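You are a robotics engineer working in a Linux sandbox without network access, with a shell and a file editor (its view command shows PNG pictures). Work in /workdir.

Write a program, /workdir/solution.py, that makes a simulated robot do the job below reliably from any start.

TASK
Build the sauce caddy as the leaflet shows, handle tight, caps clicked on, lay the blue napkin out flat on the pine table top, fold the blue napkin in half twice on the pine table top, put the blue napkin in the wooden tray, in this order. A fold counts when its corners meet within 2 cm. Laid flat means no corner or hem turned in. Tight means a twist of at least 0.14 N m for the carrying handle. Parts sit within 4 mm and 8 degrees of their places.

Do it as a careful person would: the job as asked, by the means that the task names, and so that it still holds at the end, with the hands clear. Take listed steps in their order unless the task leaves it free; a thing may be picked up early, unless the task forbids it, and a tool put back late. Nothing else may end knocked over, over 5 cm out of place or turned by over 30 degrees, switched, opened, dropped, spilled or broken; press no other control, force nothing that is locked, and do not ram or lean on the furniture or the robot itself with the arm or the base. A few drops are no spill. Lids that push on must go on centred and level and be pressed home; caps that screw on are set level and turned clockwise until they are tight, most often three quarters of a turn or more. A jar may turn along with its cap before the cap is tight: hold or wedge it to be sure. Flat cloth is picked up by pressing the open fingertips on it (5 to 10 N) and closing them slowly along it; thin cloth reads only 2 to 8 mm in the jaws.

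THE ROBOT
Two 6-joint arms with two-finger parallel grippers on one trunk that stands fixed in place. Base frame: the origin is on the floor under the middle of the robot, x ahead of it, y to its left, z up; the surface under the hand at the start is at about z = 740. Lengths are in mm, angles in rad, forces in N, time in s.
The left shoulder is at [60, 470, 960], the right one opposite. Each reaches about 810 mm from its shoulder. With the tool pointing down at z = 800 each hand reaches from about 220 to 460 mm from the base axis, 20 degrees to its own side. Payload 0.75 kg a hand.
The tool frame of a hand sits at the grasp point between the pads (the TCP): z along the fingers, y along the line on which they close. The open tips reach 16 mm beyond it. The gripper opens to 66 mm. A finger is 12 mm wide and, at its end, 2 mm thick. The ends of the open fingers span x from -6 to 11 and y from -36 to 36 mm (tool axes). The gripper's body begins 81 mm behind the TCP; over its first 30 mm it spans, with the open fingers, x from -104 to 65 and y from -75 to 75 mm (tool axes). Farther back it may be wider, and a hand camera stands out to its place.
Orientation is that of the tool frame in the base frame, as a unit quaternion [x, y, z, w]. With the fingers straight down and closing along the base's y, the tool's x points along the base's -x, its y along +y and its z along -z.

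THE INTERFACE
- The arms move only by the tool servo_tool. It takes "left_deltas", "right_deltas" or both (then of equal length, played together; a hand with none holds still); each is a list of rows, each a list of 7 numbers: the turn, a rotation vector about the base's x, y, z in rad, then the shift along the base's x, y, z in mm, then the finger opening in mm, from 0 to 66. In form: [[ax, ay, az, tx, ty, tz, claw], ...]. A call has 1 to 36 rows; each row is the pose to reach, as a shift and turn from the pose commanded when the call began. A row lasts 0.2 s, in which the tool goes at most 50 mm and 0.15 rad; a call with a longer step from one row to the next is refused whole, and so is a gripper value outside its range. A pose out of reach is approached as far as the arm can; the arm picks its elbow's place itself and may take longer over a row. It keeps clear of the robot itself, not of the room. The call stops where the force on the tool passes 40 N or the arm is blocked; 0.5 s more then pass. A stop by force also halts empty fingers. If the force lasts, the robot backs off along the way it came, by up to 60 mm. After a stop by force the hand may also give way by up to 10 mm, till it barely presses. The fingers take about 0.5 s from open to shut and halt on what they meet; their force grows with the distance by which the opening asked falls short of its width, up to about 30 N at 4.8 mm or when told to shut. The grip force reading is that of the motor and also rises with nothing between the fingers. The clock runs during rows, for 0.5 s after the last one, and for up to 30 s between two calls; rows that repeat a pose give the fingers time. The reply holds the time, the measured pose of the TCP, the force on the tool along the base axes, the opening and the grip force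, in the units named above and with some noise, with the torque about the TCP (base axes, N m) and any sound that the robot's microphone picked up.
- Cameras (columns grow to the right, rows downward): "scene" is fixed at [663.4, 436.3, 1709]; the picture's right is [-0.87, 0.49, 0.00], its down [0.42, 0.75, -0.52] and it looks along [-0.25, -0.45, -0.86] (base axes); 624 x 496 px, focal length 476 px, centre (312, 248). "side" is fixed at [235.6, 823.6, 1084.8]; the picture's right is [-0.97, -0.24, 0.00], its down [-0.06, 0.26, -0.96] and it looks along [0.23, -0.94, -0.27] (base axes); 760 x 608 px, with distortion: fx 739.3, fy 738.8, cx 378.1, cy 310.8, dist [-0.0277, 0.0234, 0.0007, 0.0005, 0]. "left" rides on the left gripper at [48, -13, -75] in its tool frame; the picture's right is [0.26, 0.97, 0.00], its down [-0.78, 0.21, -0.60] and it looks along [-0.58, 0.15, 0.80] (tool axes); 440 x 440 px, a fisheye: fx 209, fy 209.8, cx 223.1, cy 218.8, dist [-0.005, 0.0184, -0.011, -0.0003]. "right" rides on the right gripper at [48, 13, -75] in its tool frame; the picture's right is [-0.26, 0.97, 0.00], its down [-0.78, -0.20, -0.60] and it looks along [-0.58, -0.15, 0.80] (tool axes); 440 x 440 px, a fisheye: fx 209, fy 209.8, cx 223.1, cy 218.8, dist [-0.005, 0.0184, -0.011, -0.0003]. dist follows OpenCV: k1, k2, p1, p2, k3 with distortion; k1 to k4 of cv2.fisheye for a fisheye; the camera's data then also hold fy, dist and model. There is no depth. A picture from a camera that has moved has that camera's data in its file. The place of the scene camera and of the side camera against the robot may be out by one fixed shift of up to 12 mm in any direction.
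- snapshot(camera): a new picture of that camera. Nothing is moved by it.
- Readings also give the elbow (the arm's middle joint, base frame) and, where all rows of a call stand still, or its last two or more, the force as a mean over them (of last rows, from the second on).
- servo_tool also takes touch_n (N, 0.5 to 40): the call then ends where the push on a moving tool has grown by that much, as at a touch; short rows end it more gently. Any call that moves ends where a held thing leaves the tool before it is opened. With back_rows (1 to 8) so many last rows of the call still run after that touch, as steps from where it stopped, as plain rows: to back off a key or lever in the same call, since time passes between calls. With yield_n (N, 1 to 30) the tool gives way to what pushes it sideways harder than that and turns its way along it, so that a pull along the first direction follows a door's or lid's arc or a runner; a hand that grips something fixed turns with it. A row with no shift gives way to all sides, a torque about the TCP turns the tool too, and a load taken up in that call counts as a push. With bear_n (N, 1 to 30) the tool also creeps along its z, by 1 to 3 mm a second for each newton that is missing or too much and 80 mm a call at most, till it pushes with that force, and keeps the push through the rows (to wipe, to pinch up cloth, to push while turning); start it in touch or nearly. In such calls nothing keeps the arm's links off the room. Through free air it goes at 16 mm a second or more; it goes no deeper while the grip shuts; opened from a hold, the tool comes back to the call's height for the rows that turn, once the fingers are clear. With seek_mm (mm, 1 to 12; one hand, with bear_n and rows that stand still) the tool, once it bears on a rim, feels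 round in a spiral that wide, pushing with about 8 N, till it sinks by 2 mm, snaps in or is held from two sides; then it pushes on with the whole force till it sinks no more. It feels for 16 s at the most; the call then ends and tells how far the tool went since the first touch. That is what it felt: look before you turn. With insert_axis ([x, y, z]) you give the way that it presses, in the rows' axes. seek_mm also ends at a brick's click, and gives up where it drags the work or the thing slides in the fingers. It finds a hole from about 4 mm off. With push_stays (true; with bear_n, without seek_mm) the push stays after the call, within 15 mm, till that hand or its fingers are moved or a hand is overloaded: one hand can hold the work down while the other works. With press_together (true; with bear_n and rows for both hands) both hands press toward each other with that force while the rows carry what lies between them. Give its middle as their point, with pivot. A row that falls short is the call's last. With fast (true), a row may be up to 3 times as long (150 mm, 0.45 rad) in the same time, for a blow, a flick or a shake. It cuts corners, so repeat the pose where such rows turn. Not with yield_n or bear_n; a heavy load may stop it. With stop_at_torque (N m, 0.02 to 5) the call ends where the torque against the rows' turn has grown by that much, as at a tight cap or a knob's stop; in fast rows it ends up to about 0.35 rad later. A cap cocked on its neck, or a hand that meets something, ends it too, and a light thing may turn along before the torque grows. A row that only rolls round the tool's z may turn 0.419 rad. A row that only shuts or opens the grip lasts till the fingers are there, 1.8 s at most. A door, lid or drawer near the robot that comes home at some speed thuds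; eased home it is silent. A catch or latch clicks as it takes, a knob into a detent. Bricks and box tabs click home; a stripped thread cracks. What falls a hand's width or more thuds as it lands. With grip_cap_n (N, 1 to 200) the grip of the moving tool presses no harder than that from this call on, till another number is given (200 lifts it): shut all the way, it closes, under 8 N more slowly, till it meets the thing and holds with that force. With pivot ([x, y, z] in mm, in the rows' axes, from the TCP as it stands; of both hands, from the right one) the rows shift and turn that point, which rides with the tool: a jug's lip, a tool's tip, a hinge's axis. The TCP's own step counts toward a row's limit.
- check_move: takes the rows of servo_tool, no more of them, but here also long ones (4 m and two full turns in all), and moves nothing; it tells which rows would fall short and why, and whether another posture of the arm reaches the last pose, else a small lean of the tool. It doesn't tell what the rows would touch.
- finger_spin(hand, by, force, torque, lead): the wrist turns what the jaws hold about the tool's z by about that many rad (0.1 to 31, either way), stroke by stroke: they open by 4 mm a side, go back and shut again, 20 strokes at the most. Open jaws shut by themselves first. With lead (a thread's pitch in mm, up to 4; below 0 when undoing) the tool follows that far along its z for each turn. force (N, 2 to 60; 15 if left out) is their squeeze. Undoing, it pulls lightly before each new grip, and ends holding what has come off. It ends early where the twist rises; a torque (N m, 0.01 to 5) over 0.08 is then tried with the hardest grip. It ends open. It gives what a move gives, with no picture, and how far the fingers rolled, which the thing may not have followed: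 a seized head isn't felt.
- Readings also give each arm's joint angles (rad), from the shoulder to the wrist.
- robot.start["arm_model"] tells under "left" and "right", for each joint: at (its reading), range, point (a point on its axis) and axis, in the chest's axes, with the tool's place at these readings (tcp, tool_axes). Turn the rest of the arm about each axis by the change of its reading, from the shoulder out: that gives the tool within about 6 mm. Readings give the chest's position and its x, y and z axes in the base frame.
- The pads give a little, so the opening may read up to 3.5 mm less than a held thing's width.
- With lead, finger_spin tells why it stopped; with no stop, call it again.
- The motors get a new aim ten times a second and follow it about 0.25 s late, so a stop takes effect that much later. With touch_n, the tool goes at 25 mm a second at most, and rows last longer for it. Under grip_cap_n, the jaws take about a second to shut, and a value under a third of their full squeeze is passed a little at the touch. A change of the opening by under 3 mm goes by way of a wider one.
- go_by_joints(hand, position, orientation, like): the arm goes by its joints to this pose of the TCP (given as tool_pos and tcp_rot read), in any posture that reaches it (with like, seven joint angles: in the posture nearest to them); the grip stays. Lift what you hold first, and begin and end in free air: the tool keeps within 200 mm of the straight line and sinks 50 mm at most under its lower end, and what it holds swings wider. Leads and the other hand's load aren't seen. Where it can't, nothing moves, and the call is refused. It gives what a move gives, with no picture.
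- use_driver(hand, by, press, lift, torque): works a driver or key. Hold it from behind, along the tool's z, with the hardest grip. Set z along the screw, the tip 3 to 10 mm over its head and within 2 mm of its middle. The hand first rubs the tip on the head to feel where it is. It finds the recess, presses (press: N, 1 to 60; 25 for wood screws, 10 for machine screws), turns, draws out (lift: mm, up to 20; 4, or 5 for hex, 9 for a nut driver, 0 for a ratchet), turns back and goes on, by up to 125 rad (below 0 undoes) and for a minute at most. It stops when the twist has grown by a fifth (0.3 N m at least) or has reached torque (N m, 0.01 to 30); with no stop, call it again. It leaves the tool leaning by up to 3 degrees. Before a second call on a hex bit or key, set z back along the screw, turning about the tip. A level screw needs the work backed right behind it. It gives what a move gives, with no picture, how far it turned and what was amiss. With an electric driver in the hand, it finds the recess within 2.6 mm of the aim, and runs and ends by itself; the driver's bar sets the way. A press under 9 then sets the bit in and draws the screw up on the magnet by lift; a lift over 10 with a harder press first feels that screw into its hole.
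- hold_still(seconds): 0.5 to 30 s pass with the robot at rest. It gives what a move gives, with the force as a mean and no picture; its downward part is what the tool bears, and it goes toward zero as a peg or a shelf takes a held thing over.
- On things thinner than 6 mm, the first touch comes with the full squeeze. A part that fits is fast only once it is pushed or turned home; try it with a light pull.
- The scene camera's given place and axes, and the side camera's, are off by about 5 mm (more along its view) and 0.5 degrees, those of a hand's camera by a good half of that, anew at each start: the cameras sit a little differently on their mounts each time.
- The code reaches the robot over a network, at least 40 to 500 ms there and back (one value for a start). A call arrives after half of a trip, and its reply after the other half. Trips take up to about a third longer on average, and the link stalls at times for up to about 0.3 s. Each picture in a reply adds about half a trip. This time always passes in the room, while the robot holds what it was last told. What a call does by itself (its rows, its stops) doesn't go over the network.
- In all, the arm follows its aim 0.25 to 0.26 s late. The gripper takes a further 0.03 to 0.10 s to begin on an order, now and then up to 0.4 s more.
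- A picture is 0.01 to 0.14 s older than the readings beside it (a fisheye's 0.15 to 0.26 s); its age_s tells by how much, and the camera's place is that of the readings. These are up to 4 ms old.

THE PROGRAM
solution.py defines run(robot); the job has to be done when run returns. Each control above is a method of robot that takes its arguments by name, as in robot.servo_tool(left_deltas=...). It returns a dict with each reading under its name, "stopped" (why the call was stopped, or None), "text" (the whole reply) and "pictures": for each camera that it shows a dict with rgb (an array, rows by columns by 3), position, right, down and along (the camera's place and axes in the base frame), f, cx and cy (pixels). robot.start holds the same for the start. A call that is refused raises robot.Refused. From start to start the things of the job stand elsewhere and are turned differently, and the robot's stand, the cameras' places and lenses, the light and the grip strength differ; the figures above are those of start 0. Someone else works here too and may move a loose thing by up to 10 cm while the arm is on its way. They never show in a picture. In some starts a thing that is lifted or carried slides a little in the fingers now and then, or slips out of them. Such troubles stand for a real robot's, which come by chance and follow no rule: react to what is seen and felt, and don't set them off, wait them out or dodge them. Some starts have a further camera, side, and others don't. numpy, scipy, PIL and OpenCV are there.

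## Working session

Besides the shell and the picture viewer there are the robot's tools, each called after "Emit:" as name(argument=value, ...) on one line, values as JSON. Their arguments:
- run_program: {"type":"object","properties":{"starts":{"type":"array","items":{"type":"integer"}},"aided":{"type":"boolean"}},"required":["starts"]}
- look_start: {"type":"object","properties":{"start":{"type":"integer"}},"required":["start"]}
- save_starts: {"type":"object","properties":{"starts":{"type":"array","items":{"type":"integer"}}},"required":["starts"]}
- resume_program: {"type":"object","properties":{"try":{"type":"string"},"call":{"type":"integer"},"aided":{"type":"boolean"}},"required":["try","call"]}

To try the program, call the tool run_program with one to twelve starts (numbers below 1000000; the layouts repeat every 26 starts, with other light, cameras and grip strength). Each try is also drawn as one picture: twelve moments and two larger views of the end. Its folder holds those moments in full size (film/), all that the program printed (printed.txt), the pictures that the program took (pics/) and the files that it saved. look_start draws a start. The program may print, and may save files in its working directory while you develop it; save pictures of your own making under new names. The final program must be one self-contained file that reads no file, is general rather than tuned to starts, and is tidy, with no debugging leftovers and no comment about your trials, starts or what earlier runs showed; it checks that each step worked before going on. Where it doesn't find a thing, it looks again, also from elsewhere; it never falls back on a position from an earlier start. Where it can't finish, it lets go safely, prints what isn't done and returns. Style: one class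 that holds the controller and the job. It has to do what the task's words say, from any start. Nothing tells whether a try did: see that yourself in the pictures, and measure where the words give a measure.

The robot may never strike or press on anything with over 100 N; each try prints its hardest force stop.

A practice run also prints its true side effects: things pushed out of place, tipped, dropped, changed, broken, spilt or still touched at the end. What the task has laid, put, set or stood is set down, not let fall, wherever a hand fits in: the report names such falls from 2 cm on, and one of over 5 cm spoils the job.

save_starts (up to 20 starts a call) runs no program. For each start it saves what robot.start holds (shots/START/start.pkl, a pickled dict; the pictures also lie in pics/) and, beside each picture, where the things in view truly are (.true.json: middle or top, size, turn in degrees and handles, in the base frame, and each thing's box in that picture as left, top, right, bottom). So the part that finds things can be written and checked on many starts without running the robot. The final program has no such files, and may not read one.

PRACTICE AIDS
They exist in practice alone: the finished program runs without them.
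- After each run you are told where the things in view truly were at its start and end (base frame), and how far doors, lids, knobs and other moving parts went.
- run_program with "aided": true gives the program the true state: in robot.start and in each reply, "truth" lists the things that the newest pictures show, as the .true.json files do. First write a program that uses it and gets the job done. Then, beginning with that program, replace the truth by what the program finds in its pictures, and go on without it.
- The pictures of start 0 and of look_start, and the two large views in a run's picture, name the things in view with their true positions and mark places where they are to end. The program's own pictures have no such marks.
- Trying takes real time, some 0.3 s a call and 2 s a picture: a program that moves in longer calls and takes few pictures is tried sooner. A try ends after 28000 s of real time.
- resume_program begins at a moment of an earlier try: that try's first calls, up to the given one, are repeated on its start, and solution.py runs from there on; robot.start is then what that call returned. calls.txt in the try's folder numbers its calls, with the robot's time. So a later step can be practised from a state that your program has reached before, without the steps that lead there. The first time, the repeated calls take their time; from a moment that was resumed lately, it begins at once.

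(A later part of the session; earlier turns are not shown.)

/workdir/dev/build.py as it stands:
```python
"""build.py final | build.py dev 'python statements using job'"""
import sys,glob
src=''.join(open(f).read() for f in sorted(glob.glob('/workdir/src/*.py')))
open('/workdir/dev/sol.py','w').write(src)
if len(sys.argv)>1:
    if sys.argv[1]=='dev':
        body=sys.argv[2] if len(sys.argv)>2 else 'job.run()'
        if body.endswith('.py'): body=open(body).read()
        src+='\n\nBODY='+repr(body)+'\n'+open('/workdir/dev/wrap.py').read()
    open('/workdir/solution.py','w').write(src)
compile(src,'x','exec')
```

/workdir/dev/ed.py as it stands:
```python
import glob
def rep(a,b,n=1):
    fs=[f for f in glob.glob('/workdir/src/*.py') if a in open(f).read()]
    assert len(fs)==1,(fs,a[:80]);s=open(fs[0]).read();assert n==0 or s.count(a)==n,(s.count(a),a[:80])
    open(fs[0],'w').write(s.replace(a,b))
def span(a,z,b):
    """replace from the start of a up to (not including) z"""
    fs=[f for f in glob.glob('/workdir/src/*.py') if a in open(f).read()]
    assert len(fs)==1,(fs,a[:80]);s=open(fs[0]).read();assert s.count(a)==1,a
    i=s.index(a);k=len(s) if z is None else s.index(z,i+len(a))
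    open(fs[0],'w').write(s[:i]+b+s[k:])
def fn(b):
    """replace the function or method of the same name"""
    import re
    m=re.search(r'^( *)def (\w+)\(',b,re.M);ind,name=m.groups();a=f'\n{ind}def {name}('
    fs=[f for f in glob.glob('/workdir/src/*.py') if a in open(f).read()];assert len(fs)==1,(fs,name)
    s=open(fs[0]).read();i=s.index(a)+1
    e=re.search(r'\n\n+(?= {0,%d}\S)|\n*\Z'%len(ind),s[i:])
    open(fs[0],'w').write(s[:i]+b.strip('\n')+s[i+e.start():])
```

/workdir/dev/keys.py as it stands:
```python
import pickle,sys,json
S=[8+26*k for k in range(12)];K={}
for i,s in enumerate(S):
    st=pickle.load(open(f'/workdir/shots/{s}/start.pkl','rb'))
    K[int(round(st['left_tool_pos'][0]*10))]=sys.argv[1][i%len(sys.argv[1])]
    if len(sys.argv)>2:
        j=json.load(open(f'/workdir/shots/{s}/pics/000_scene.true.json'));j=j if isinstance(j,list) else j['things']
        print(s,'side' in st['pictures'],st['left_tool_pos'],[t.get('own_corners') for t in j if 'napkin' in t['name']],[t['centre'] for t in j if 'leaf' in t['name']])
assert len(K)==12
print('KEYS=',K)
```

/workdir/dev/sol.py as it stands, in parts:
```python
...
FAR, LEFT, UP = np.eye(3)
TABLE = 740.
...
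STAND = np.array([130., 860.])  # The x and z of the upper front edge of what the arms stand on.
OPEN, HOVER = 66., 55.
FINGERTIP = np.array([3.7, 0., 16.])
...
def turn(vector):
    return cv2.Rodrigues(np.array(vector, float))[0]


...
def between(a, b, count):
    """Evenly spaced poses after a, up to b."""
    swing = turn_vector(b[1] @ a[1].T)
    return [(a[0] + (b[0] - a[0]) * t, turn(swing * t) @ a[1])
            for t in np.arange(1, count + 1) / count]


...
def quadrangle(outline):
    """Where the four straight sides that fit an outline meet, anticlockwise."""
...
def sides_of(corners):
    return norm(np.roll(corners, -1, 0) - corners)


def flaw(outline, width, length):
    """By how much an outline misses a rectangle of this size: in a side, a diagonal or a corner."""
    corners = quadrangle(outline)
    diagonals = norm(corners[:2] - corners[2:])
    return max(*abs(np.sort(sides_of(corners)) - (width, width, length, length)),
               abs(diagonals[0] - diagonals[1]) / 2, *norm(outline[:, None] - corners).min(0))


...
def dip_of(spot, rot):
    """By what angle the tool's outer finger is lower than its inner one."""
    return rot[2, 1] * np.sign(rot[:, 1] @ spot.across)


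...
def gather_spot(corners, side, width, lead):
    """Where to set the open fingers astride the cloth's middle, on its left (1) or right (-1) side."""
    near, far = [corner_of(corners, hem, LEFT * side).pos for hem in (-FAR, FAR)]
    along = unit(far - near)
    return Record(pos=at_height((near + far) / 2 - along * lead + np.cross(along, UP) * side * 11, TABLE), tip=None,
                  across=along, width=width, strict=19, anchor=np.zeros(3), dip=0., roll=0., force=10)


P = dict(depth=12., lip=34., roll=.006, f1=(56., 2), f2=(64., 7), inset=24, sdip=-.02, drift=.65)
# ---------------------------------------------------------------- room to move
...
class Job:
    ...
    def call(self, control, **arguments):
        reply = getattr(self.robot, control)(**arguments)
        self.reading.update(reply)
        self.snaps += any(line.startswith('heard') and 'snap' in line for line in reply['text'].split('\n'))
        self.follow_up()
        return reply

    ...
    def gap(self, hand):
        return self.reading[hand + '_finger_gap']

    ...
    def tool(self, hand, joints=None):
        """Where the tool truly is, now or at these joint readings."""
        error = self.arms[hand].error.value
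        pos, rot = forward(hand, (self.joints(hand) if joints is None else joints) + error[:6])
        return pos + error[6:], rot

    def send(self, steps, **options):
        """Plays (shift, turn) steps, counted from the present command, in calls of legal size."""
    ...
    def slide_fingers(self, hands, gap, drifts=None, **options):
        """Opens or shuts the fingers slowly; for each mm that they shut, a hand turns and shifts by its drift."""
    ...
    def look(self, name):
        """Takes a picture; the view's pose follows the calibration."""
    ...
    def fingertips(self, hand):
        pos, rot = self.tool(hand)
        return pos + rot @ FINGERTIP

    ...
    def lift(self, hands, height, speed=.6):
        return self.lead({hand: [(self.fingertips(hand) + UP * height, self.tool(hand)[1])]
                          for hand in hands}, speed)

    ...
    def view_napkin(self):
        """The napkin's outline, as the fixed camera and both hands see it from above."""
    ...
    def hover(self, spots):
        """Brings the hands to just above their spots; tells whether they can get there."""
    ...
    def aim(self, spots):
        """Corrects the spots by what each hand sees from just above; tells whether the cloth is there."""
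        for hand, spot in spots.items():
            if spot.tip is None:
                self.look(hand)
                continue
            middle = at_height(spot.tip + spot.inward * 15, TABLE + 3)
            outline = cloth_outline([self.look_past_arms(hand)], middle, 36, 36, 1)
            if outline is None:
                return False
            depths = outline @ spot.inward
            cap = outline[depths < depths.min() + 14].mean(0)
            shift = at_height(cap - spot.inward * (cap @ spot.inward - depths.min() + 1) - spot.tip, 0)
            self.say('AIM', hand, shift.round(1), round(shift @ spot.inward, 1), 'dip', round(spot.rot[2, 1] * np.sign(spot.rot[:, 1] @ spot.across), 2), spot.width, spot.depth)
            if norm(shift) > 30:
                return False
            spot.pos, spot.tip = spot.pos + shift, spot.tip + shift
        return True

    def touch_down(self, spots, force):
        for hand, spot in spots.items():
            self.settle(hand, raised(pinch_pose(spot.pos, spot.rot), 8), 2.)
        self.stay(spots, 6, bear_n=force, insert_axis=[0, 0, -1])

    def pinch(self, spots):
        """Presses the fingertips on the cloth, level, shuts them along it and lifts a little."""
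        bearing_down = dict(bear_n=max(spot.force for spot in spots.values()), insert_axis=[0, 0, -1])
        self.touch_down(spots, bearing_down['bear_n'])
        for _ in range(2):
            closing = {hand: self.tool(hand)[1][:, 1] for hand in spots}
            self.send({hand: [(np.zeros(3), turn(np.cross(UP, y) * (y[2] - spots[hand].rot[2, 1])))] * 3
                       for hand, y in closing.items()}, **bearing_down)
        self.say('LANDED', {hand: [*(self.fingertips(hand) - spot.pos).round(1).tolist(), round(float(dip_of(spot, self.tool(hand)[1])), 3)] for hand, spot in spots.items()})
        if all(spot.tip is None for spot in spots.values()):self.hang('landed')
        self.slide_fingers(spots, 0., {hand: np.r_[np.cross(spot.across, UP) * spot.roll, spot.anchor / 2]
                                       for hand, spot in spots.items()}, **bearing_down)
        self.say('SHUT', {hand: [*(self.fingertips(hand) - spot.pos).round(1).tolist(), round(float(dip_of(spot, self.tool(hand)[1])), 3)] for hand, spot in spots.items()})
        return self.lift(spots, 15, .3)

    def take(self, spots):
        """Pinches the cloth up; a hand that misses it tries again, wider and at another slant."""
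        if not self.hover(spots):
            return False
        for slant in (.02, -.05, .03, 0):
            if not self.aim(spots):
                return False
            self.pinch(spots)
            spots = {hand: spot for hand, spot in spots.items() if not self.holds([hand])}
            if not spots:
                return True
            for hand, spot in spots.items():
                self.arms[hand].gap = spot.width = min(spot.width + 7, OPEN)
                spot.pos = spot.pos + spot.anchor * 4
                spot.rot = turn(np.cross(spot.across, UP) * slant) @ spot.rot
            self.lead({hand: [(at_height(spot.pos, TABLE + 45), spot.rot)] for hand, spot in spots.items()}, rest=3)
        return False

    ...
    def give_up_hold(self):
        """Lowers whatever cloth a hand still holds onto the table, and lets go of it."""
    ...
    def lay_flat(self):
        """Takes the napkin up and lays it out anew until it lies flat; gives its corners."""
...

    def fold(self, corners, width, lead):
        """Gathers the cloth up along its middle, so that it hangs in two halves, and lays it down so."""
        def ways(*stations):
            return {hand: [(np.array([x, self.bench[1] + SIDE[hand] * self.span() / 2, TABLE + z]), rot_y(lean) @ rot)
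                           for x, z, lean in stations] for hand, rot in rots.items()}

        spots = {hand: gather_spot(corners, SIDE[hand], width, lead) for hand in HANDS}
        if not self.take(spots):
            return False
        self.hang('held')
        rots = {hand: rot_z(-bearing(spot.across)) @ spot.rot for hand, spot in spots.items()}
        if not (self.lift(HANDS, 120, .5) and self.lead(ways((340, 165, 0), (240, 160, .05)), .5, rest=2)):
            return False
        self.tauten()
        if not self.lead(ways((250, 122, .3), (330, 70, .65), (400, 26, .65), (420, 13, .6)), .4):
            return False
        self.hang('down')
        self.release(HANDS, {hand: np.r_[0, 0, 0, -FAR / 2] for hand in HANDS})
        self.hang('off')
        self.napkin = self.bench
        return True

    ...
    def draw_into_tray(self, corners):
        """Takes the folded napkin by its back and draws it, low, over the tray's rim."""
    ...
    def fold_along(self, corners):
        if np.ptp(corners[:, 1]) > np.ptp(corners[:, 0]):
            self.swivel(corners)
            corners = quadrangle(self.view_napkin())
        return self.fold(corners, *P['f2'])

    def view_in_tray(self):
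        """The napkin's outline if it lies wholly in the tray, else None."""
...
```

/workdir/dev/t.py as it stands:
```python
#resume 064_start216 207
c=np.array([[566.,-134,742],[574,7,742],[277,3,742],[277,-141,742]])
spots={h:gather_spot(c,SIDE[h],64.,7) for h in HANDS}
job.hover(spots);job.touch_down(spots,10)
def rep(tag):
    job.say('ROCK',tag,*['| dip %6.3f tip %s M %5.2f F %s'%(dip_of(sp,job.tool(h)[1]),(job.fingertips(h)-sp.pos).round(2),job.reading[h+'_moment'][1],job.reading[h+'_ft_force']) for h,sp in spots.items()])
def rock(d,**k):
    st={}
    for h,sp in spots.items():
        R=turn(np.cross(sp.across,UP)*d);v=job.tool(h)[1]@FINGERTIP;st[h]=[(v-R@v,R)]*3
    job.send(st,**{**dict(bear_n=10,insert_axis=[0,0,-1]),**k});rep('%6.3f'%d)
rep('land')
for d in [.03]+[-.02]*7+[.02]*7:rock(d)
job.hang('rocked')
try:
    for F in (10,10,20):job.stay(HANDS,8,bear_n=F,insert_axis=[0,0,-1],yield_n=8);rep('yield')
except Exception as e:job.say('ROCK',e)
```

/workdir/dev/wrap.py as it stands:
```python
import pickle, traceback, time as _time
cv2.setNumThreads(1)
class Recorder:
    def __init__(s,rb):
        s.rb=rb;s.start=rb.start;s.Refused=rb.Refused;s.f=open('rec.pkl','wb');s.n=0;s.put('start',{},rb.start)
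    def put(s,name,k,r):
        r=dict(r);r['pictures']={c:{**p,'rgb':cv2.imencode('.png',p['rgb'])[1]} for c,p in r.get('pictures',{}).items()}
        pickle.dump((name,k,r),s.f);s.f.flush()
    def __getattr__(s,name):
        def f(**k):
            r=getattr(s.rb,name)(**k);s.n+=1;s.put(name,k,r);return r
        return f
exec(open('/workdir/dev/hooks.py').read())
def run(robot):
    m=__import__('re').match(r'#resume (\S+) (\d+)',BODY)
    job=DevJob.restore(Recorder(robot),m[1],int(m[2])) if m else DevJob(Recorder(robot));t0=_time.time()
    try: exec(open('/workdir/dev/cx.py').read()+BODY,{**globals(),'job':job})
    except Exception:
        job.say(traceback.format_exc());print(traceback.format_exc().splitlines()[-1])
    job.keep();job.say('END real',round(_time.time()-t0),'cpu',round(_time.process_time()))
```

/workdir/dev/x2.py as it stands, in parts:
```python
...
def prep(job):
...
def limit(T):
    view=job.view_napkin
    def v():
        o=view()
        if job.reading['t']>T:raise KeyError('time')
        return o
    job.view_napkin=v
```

```bash
cd /workdir/dev; cat > e.py <<'E'
from ed import *
rep("""        bearing_down = dict(bear_n=max(spot.force for spot in spots.values()), insert_axis=[0, 0, -1])
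""","""        bearing_down = dict(bear_n=8, insert_axis=[0, 0, -1])
""")
rep("""        if all(spot.tip is None for spot in spots.values()):self.hang('landed')
""","")
rep("""            if spot.tip is None:
                self.look(hand)
                continue
""","")
rep("    def fold(self, corners, width, lead):",'''    def gather(self, spots):
        """Sets both fingers of each hand on the cloth, bearing alike, and shuts them on what lies between."""
        self.touch_down(spots, 10)
        for _ in range(4):
            axes = {hand: np.cross(UP, self.tool(hand)[1][:, 1]) for hand in spots}
            moments = {hand: axis * (axis @ self.reading[hand + '_moment']) for hand, axis in axes.items()}
            self.say('MOM', [m[1].round(2) for m in moments.values()])
            if max(map(norm, moments.values())) < .2:
                break
            self.send({hand: [(np.zeros(3), turn(moment / WRIST_STIFFNESS))] * 3 for hand, moment in moments.items()},
                      bear_n=10, insert_axis=[0, 0, -1])
        self.say('LANDED', {hand: [*(self.fingertips(hand) - spot.pos).round(1).tolist(), round(float(dip_of(spot, self.tool(hand)[1])), 3)] for hand, spot in spots.items()})
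        self.hang('landed')
        self.call('servo_tool', **{hand + '_deltas': [[0] * 6 + [gap] for gap in (*np.linspace(spot.width - 6, 18, 8), 0)]
                                   for hand, spot in spots.items()})
        self.say('SHUT', {hand: [*(self.fingertips(hand) - spot.pos).round(1).tolist(), self.reading[hand + '_ft_force'][2], self.gap(hand)] for hand, spot in spots.items()})
        for hand in spots:
            self.arms[hand].gap = 0.
        return self.lift(spots, 25, .3)

    def fold(self, corners, width, lead):''')
rep("""        if not self.take(spots):
            return False
        self.hang('held')
        rots = {hand: rot_z""","""        if not self.hover(spots):
            return False
        self.look('left');self.look('right')
        if not self.gather(spots):
            return False
        self.hang('held')
        rots = {hand: rot_z""")
rep("OPEN, HOVER = 66., 55.","WRIST_STIFFNESS = 16.  # N m for each rad.\nOPEN, HOVER = 66., 55.")
rep("f1=(56., 2), f2=(64., 7)","f1=(56., 0), f2=(64., 4)")
E
python3 e.py; (echo "#resume 064_start216 207"; cat <<'E'
c=np.array([[566.,-134,742],[574,7,742],[277,3,742],[277,-141,742]])
job.fold_along(c);job.give_up_hold();c=quadrangle(job.view_napkin())
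E
) > t.py; python3 build.py dev t.py
```

```text
(no output)
```

Emit:
resume_program(try="064_start216", call=207, aided=true)

```text
start 216: the program ran to its end; ended at 441 s after 25 calls; force stops 0; side effects: none; picture: runs/076_start216/film.png
truly, at the start (base frame, mm): sauce caddy middle [387.0, 189.0, 760.0], turned 14.0 degrees; red squeeze bottle middle [521.0, 262.0, 787.0], turned -5.0 degrees; yellow squeeze bottle middle [565.0, 385.0, 787.0], turned -21.0 degrees; green squeeze bottle middle [473.0, 333.0, 787.0], turned -176.0 degrees; salt shaker middle [587.0, -340.0, 778.0], turned 22.0 degrees; carrying handle middle [523.0, -261.0, 811.0], turned -173.0 degrees; red nozzle cap middle [544.0, 456.0, 756.0], turned 23.0 degrees; yellow nozzle cap middle [427.0, 426.0, 756.0], turned -20.0 degrees; green nozzle cap middle [573.0, -16.0, 756.0], turned -116.0 degrees; blue napkin middle [447.0, -52.0, 761.0], its own corners [[450.0, -18.0, 741.0], [419.0, -131.0, 742.0], [411.0, -1.0, 741.0], [507.0, 41.0, 740.0]], 19% lying open; pine table top top [590.0, 0.0, 740.0], turned 90.0 degrees; tray top [377.0, -354.0, 745.0], turned -91.0 degrees; wooden tray middle [377.0, -354.0, 751.0], turned -91.0 degrees
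truly, at the end (base frame, mm): sauce caddy middle [387.0, 193.0, 760.0], turned 13.0 degrees; red squeeze bottle middle [521.0, 262.0, 787.0], turned -5.0 degrees; yellow squeeze bottle middle [565.0, 385.0, 787.0], turned -21.0 degrees; green squeeze bottle middle [473.0, 333.0, 787.0], turned -176.0 degrees; salt shaker middle [587.0, -340.0, 778.0], turned 22.0 degrees; carrying handle middle [429.0, -625.0, 811.0], turned 141.0 degrees; red nozzle cap middle [544.0, 456.0, 756.0], turned 23.0 degrees; yellow nozzle cap middle [427.0, 426.0, 756.0], turned -20.0 degrees; green nozzle cap middle [554.0, -627.0, 756.0], turned -99.0 degrees; blue napkin middle [369.0, -65.0, 745.0], its own corners [[287.0, -134.0, 741.0], [328.0, -128.0, 740.0], [301.0, -130.0, 747.0], [302.0, -131.0, 742.0]], 27% lying open; pine table top top [590.0, 0.0, 740.0], turned 90.0 degrees; tray top [377.0, -354.0, 745.0], turned -91.0 degrees; wooden tray middle [377.0, -354.0, 751.0], turned -91.0 degrees; leaflet middle [765.0, 45.0, 873.0], turned -82.0 degrees
```

```bash
cd /workdir/dev; MM=400 ./ff 76; grep "  <\|MOM" ../runs/076_start216/log.txt | cut -c1-400
```

```text
215 t403 LANDED {'left': [6.1, -6.5, 5.2, 0.001], 'right': [4.3, 4.4, 4.0, 0.006]}
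216 t403 HANG landed [[573, -138, 741], [561, -125, 742], [280, -142, 745], [287, -144, 741]] [('10', 18), ('32', 8)] tips [428. -13. 745.] [ 422. -122.  744.] span 109.9 Fy 3.5 -2.0 g 62.4 61.9
217 t413 SHUT {'left': [8.0, -6.9, 5.2, 9.0, 2.0], 'right': [5.0, 6.2, 4.0, 9.1, 3.4]}
219 t415 HANG held [[546, -140, 741], [531, -127, 742], [305, -138, 745], [308, -138, 741]] [('10', 20), ('32', 5)] tips [423.  -7. 756.] [ 417. -123.  764.] span 116.4 Fy -3.3 2.0 g 2.0 3.5
223 t425 HANG taut [[236, -137, 766], [253, -134, 798], [227, -125, 783], [235, -129, 784]] [('10', 36), ('20', 23), ('21', 31), ('30', 20), ('31', 23), ('32', 9)] tips [235.   4. 901.] [ 239. -121.  902.] span
225 t431 HANG down [[285, -134, 741], [326, -128, 740], [299, -126, 747], [300, -131, 742]] [('10', 41), ('20', 17), ('21', 28), ('30', 15), ('31', 26), ('32', 7)] tips [422.  -0. 753.] [ 420. -124.  750.] span
228 t437 HANG off [[287, -134, 741], [328, -128, 740], [301, -130, 747], [302, -131, 742]] [('10', 41), ('20', 16), ('21', 28), ('30', 15), ('31', 26), ('32', 5)] tips [439.   3. 850.] [ 436. -127.  851.] span 
232 t440 NAP view [[287, -134, 741], [328, -128, 740], [301, -130, 747], [302, -131, 742]] open 27 768.0 [('10', 41), ('20', 16), ('21', 28), ('30', 15), ('31', 26), ('32', 5)]
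214 t401 MOM [np.float64(0.24), np.float64(0.13)]
215 t403 MOM [np.float64(-0.02), np.float64(-0.04)]
```

View /workdir/v/a.png

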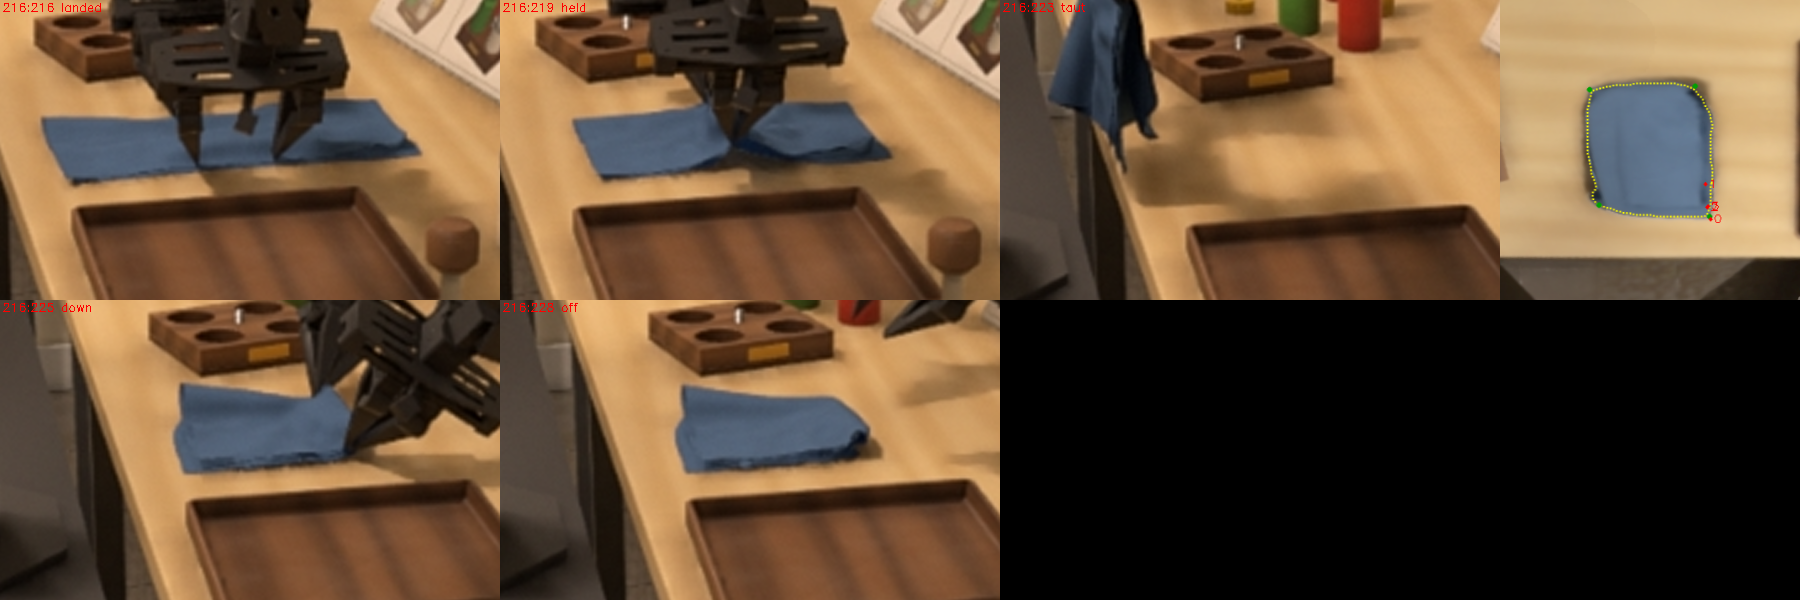

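```bash
cd /workdir/dev; cat > e.py <<'E'
from ed import *
rep("self.touch_down(spots, 10)","self.touch_down(spots, P['F'])")
rep("""                      bear_n=10, insert_axis=[0, 0, -1])
        self.say('LANDED'""","""                      bear_n=P['F'], insert_axis=[0, 0, -1])
        self.say('LANDED'""")
span("        self.call('servo_tool', **{hand + '_deltas': [[0] * 6","        self.say('SHUT'","""        if P['bear']:
            self.slide_fingers(spots, 0., {hand: np.r_[0, 0, 0, -.03, 0, 0] for hand in spots}, bear_n=P['F'], insert_axis=[0, 0, -1])
        else:
            self.call('servo_tool', **{hand + '_deltas': [[0] * 6 + [gap] for gap in (*np.linspace(spot.width - 6, 10, 11), 0)]
                                       for hand, spot in spots.items()})
        self.hang('shut')
        self.look('left');self.look('right')
""")
rep("""        return self.lift(spots, 25, .3)
""","""        if P.get('undo'):
            self.slide_fingers(spots, 64., None, bear_n=P['F'], insert_axis=[0, 0, -1])
            self.lift(spots, 60)
            return False
        return self.lift(spots, 25, .3)
""")
rep("side * 11, TABLE)","side * P['in'], TABLE)")
rep("f1=(56., 0), f2=(64., 4)","f1=(56., 0), f2=(64., 2)")
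E
python3 e.py; (python3 keys.py ABCD; cat x2.py; cat <<'E'
V=dict(A={'F':10,'in':11,'bear':1},B={'F':20,'in':20,'bear':0},C={'F':10,'in':20,'bear':0},D={'F':20,'in':11,'bear':1})
prep(job);limit(520)
c=job.lay_flat();del job.view_napkin
P.update({'F':10,'in':14,'bear':0})
def do(step,c):
    job.say('STEP',step.__name__,P['F'],P['in'],P['bear']);r=step(c);job.give_up_hold();o=job.view_napkin();c=quadrangle(o)
    job.say('FLAW',flaw(o,150,294 if step==job.fold_across else 150),sides_of(c).round());return c
c=do(job.fold_across,c)
P.update(V[key],undo=1);c=do(job.fold_along,c)
P.update(V[dict(A='B',B='A',C='D',D='C')[key]],undo=0);c=do(job.fold_along,c)
if job.reading['t']<600:
    job.say('STEP tray');job.draw_into_tray(c);job.give_up_hold();job.view_in_tray()
E
) > t.py; python3 build.py dev t.py
```

```text
(no output)
```

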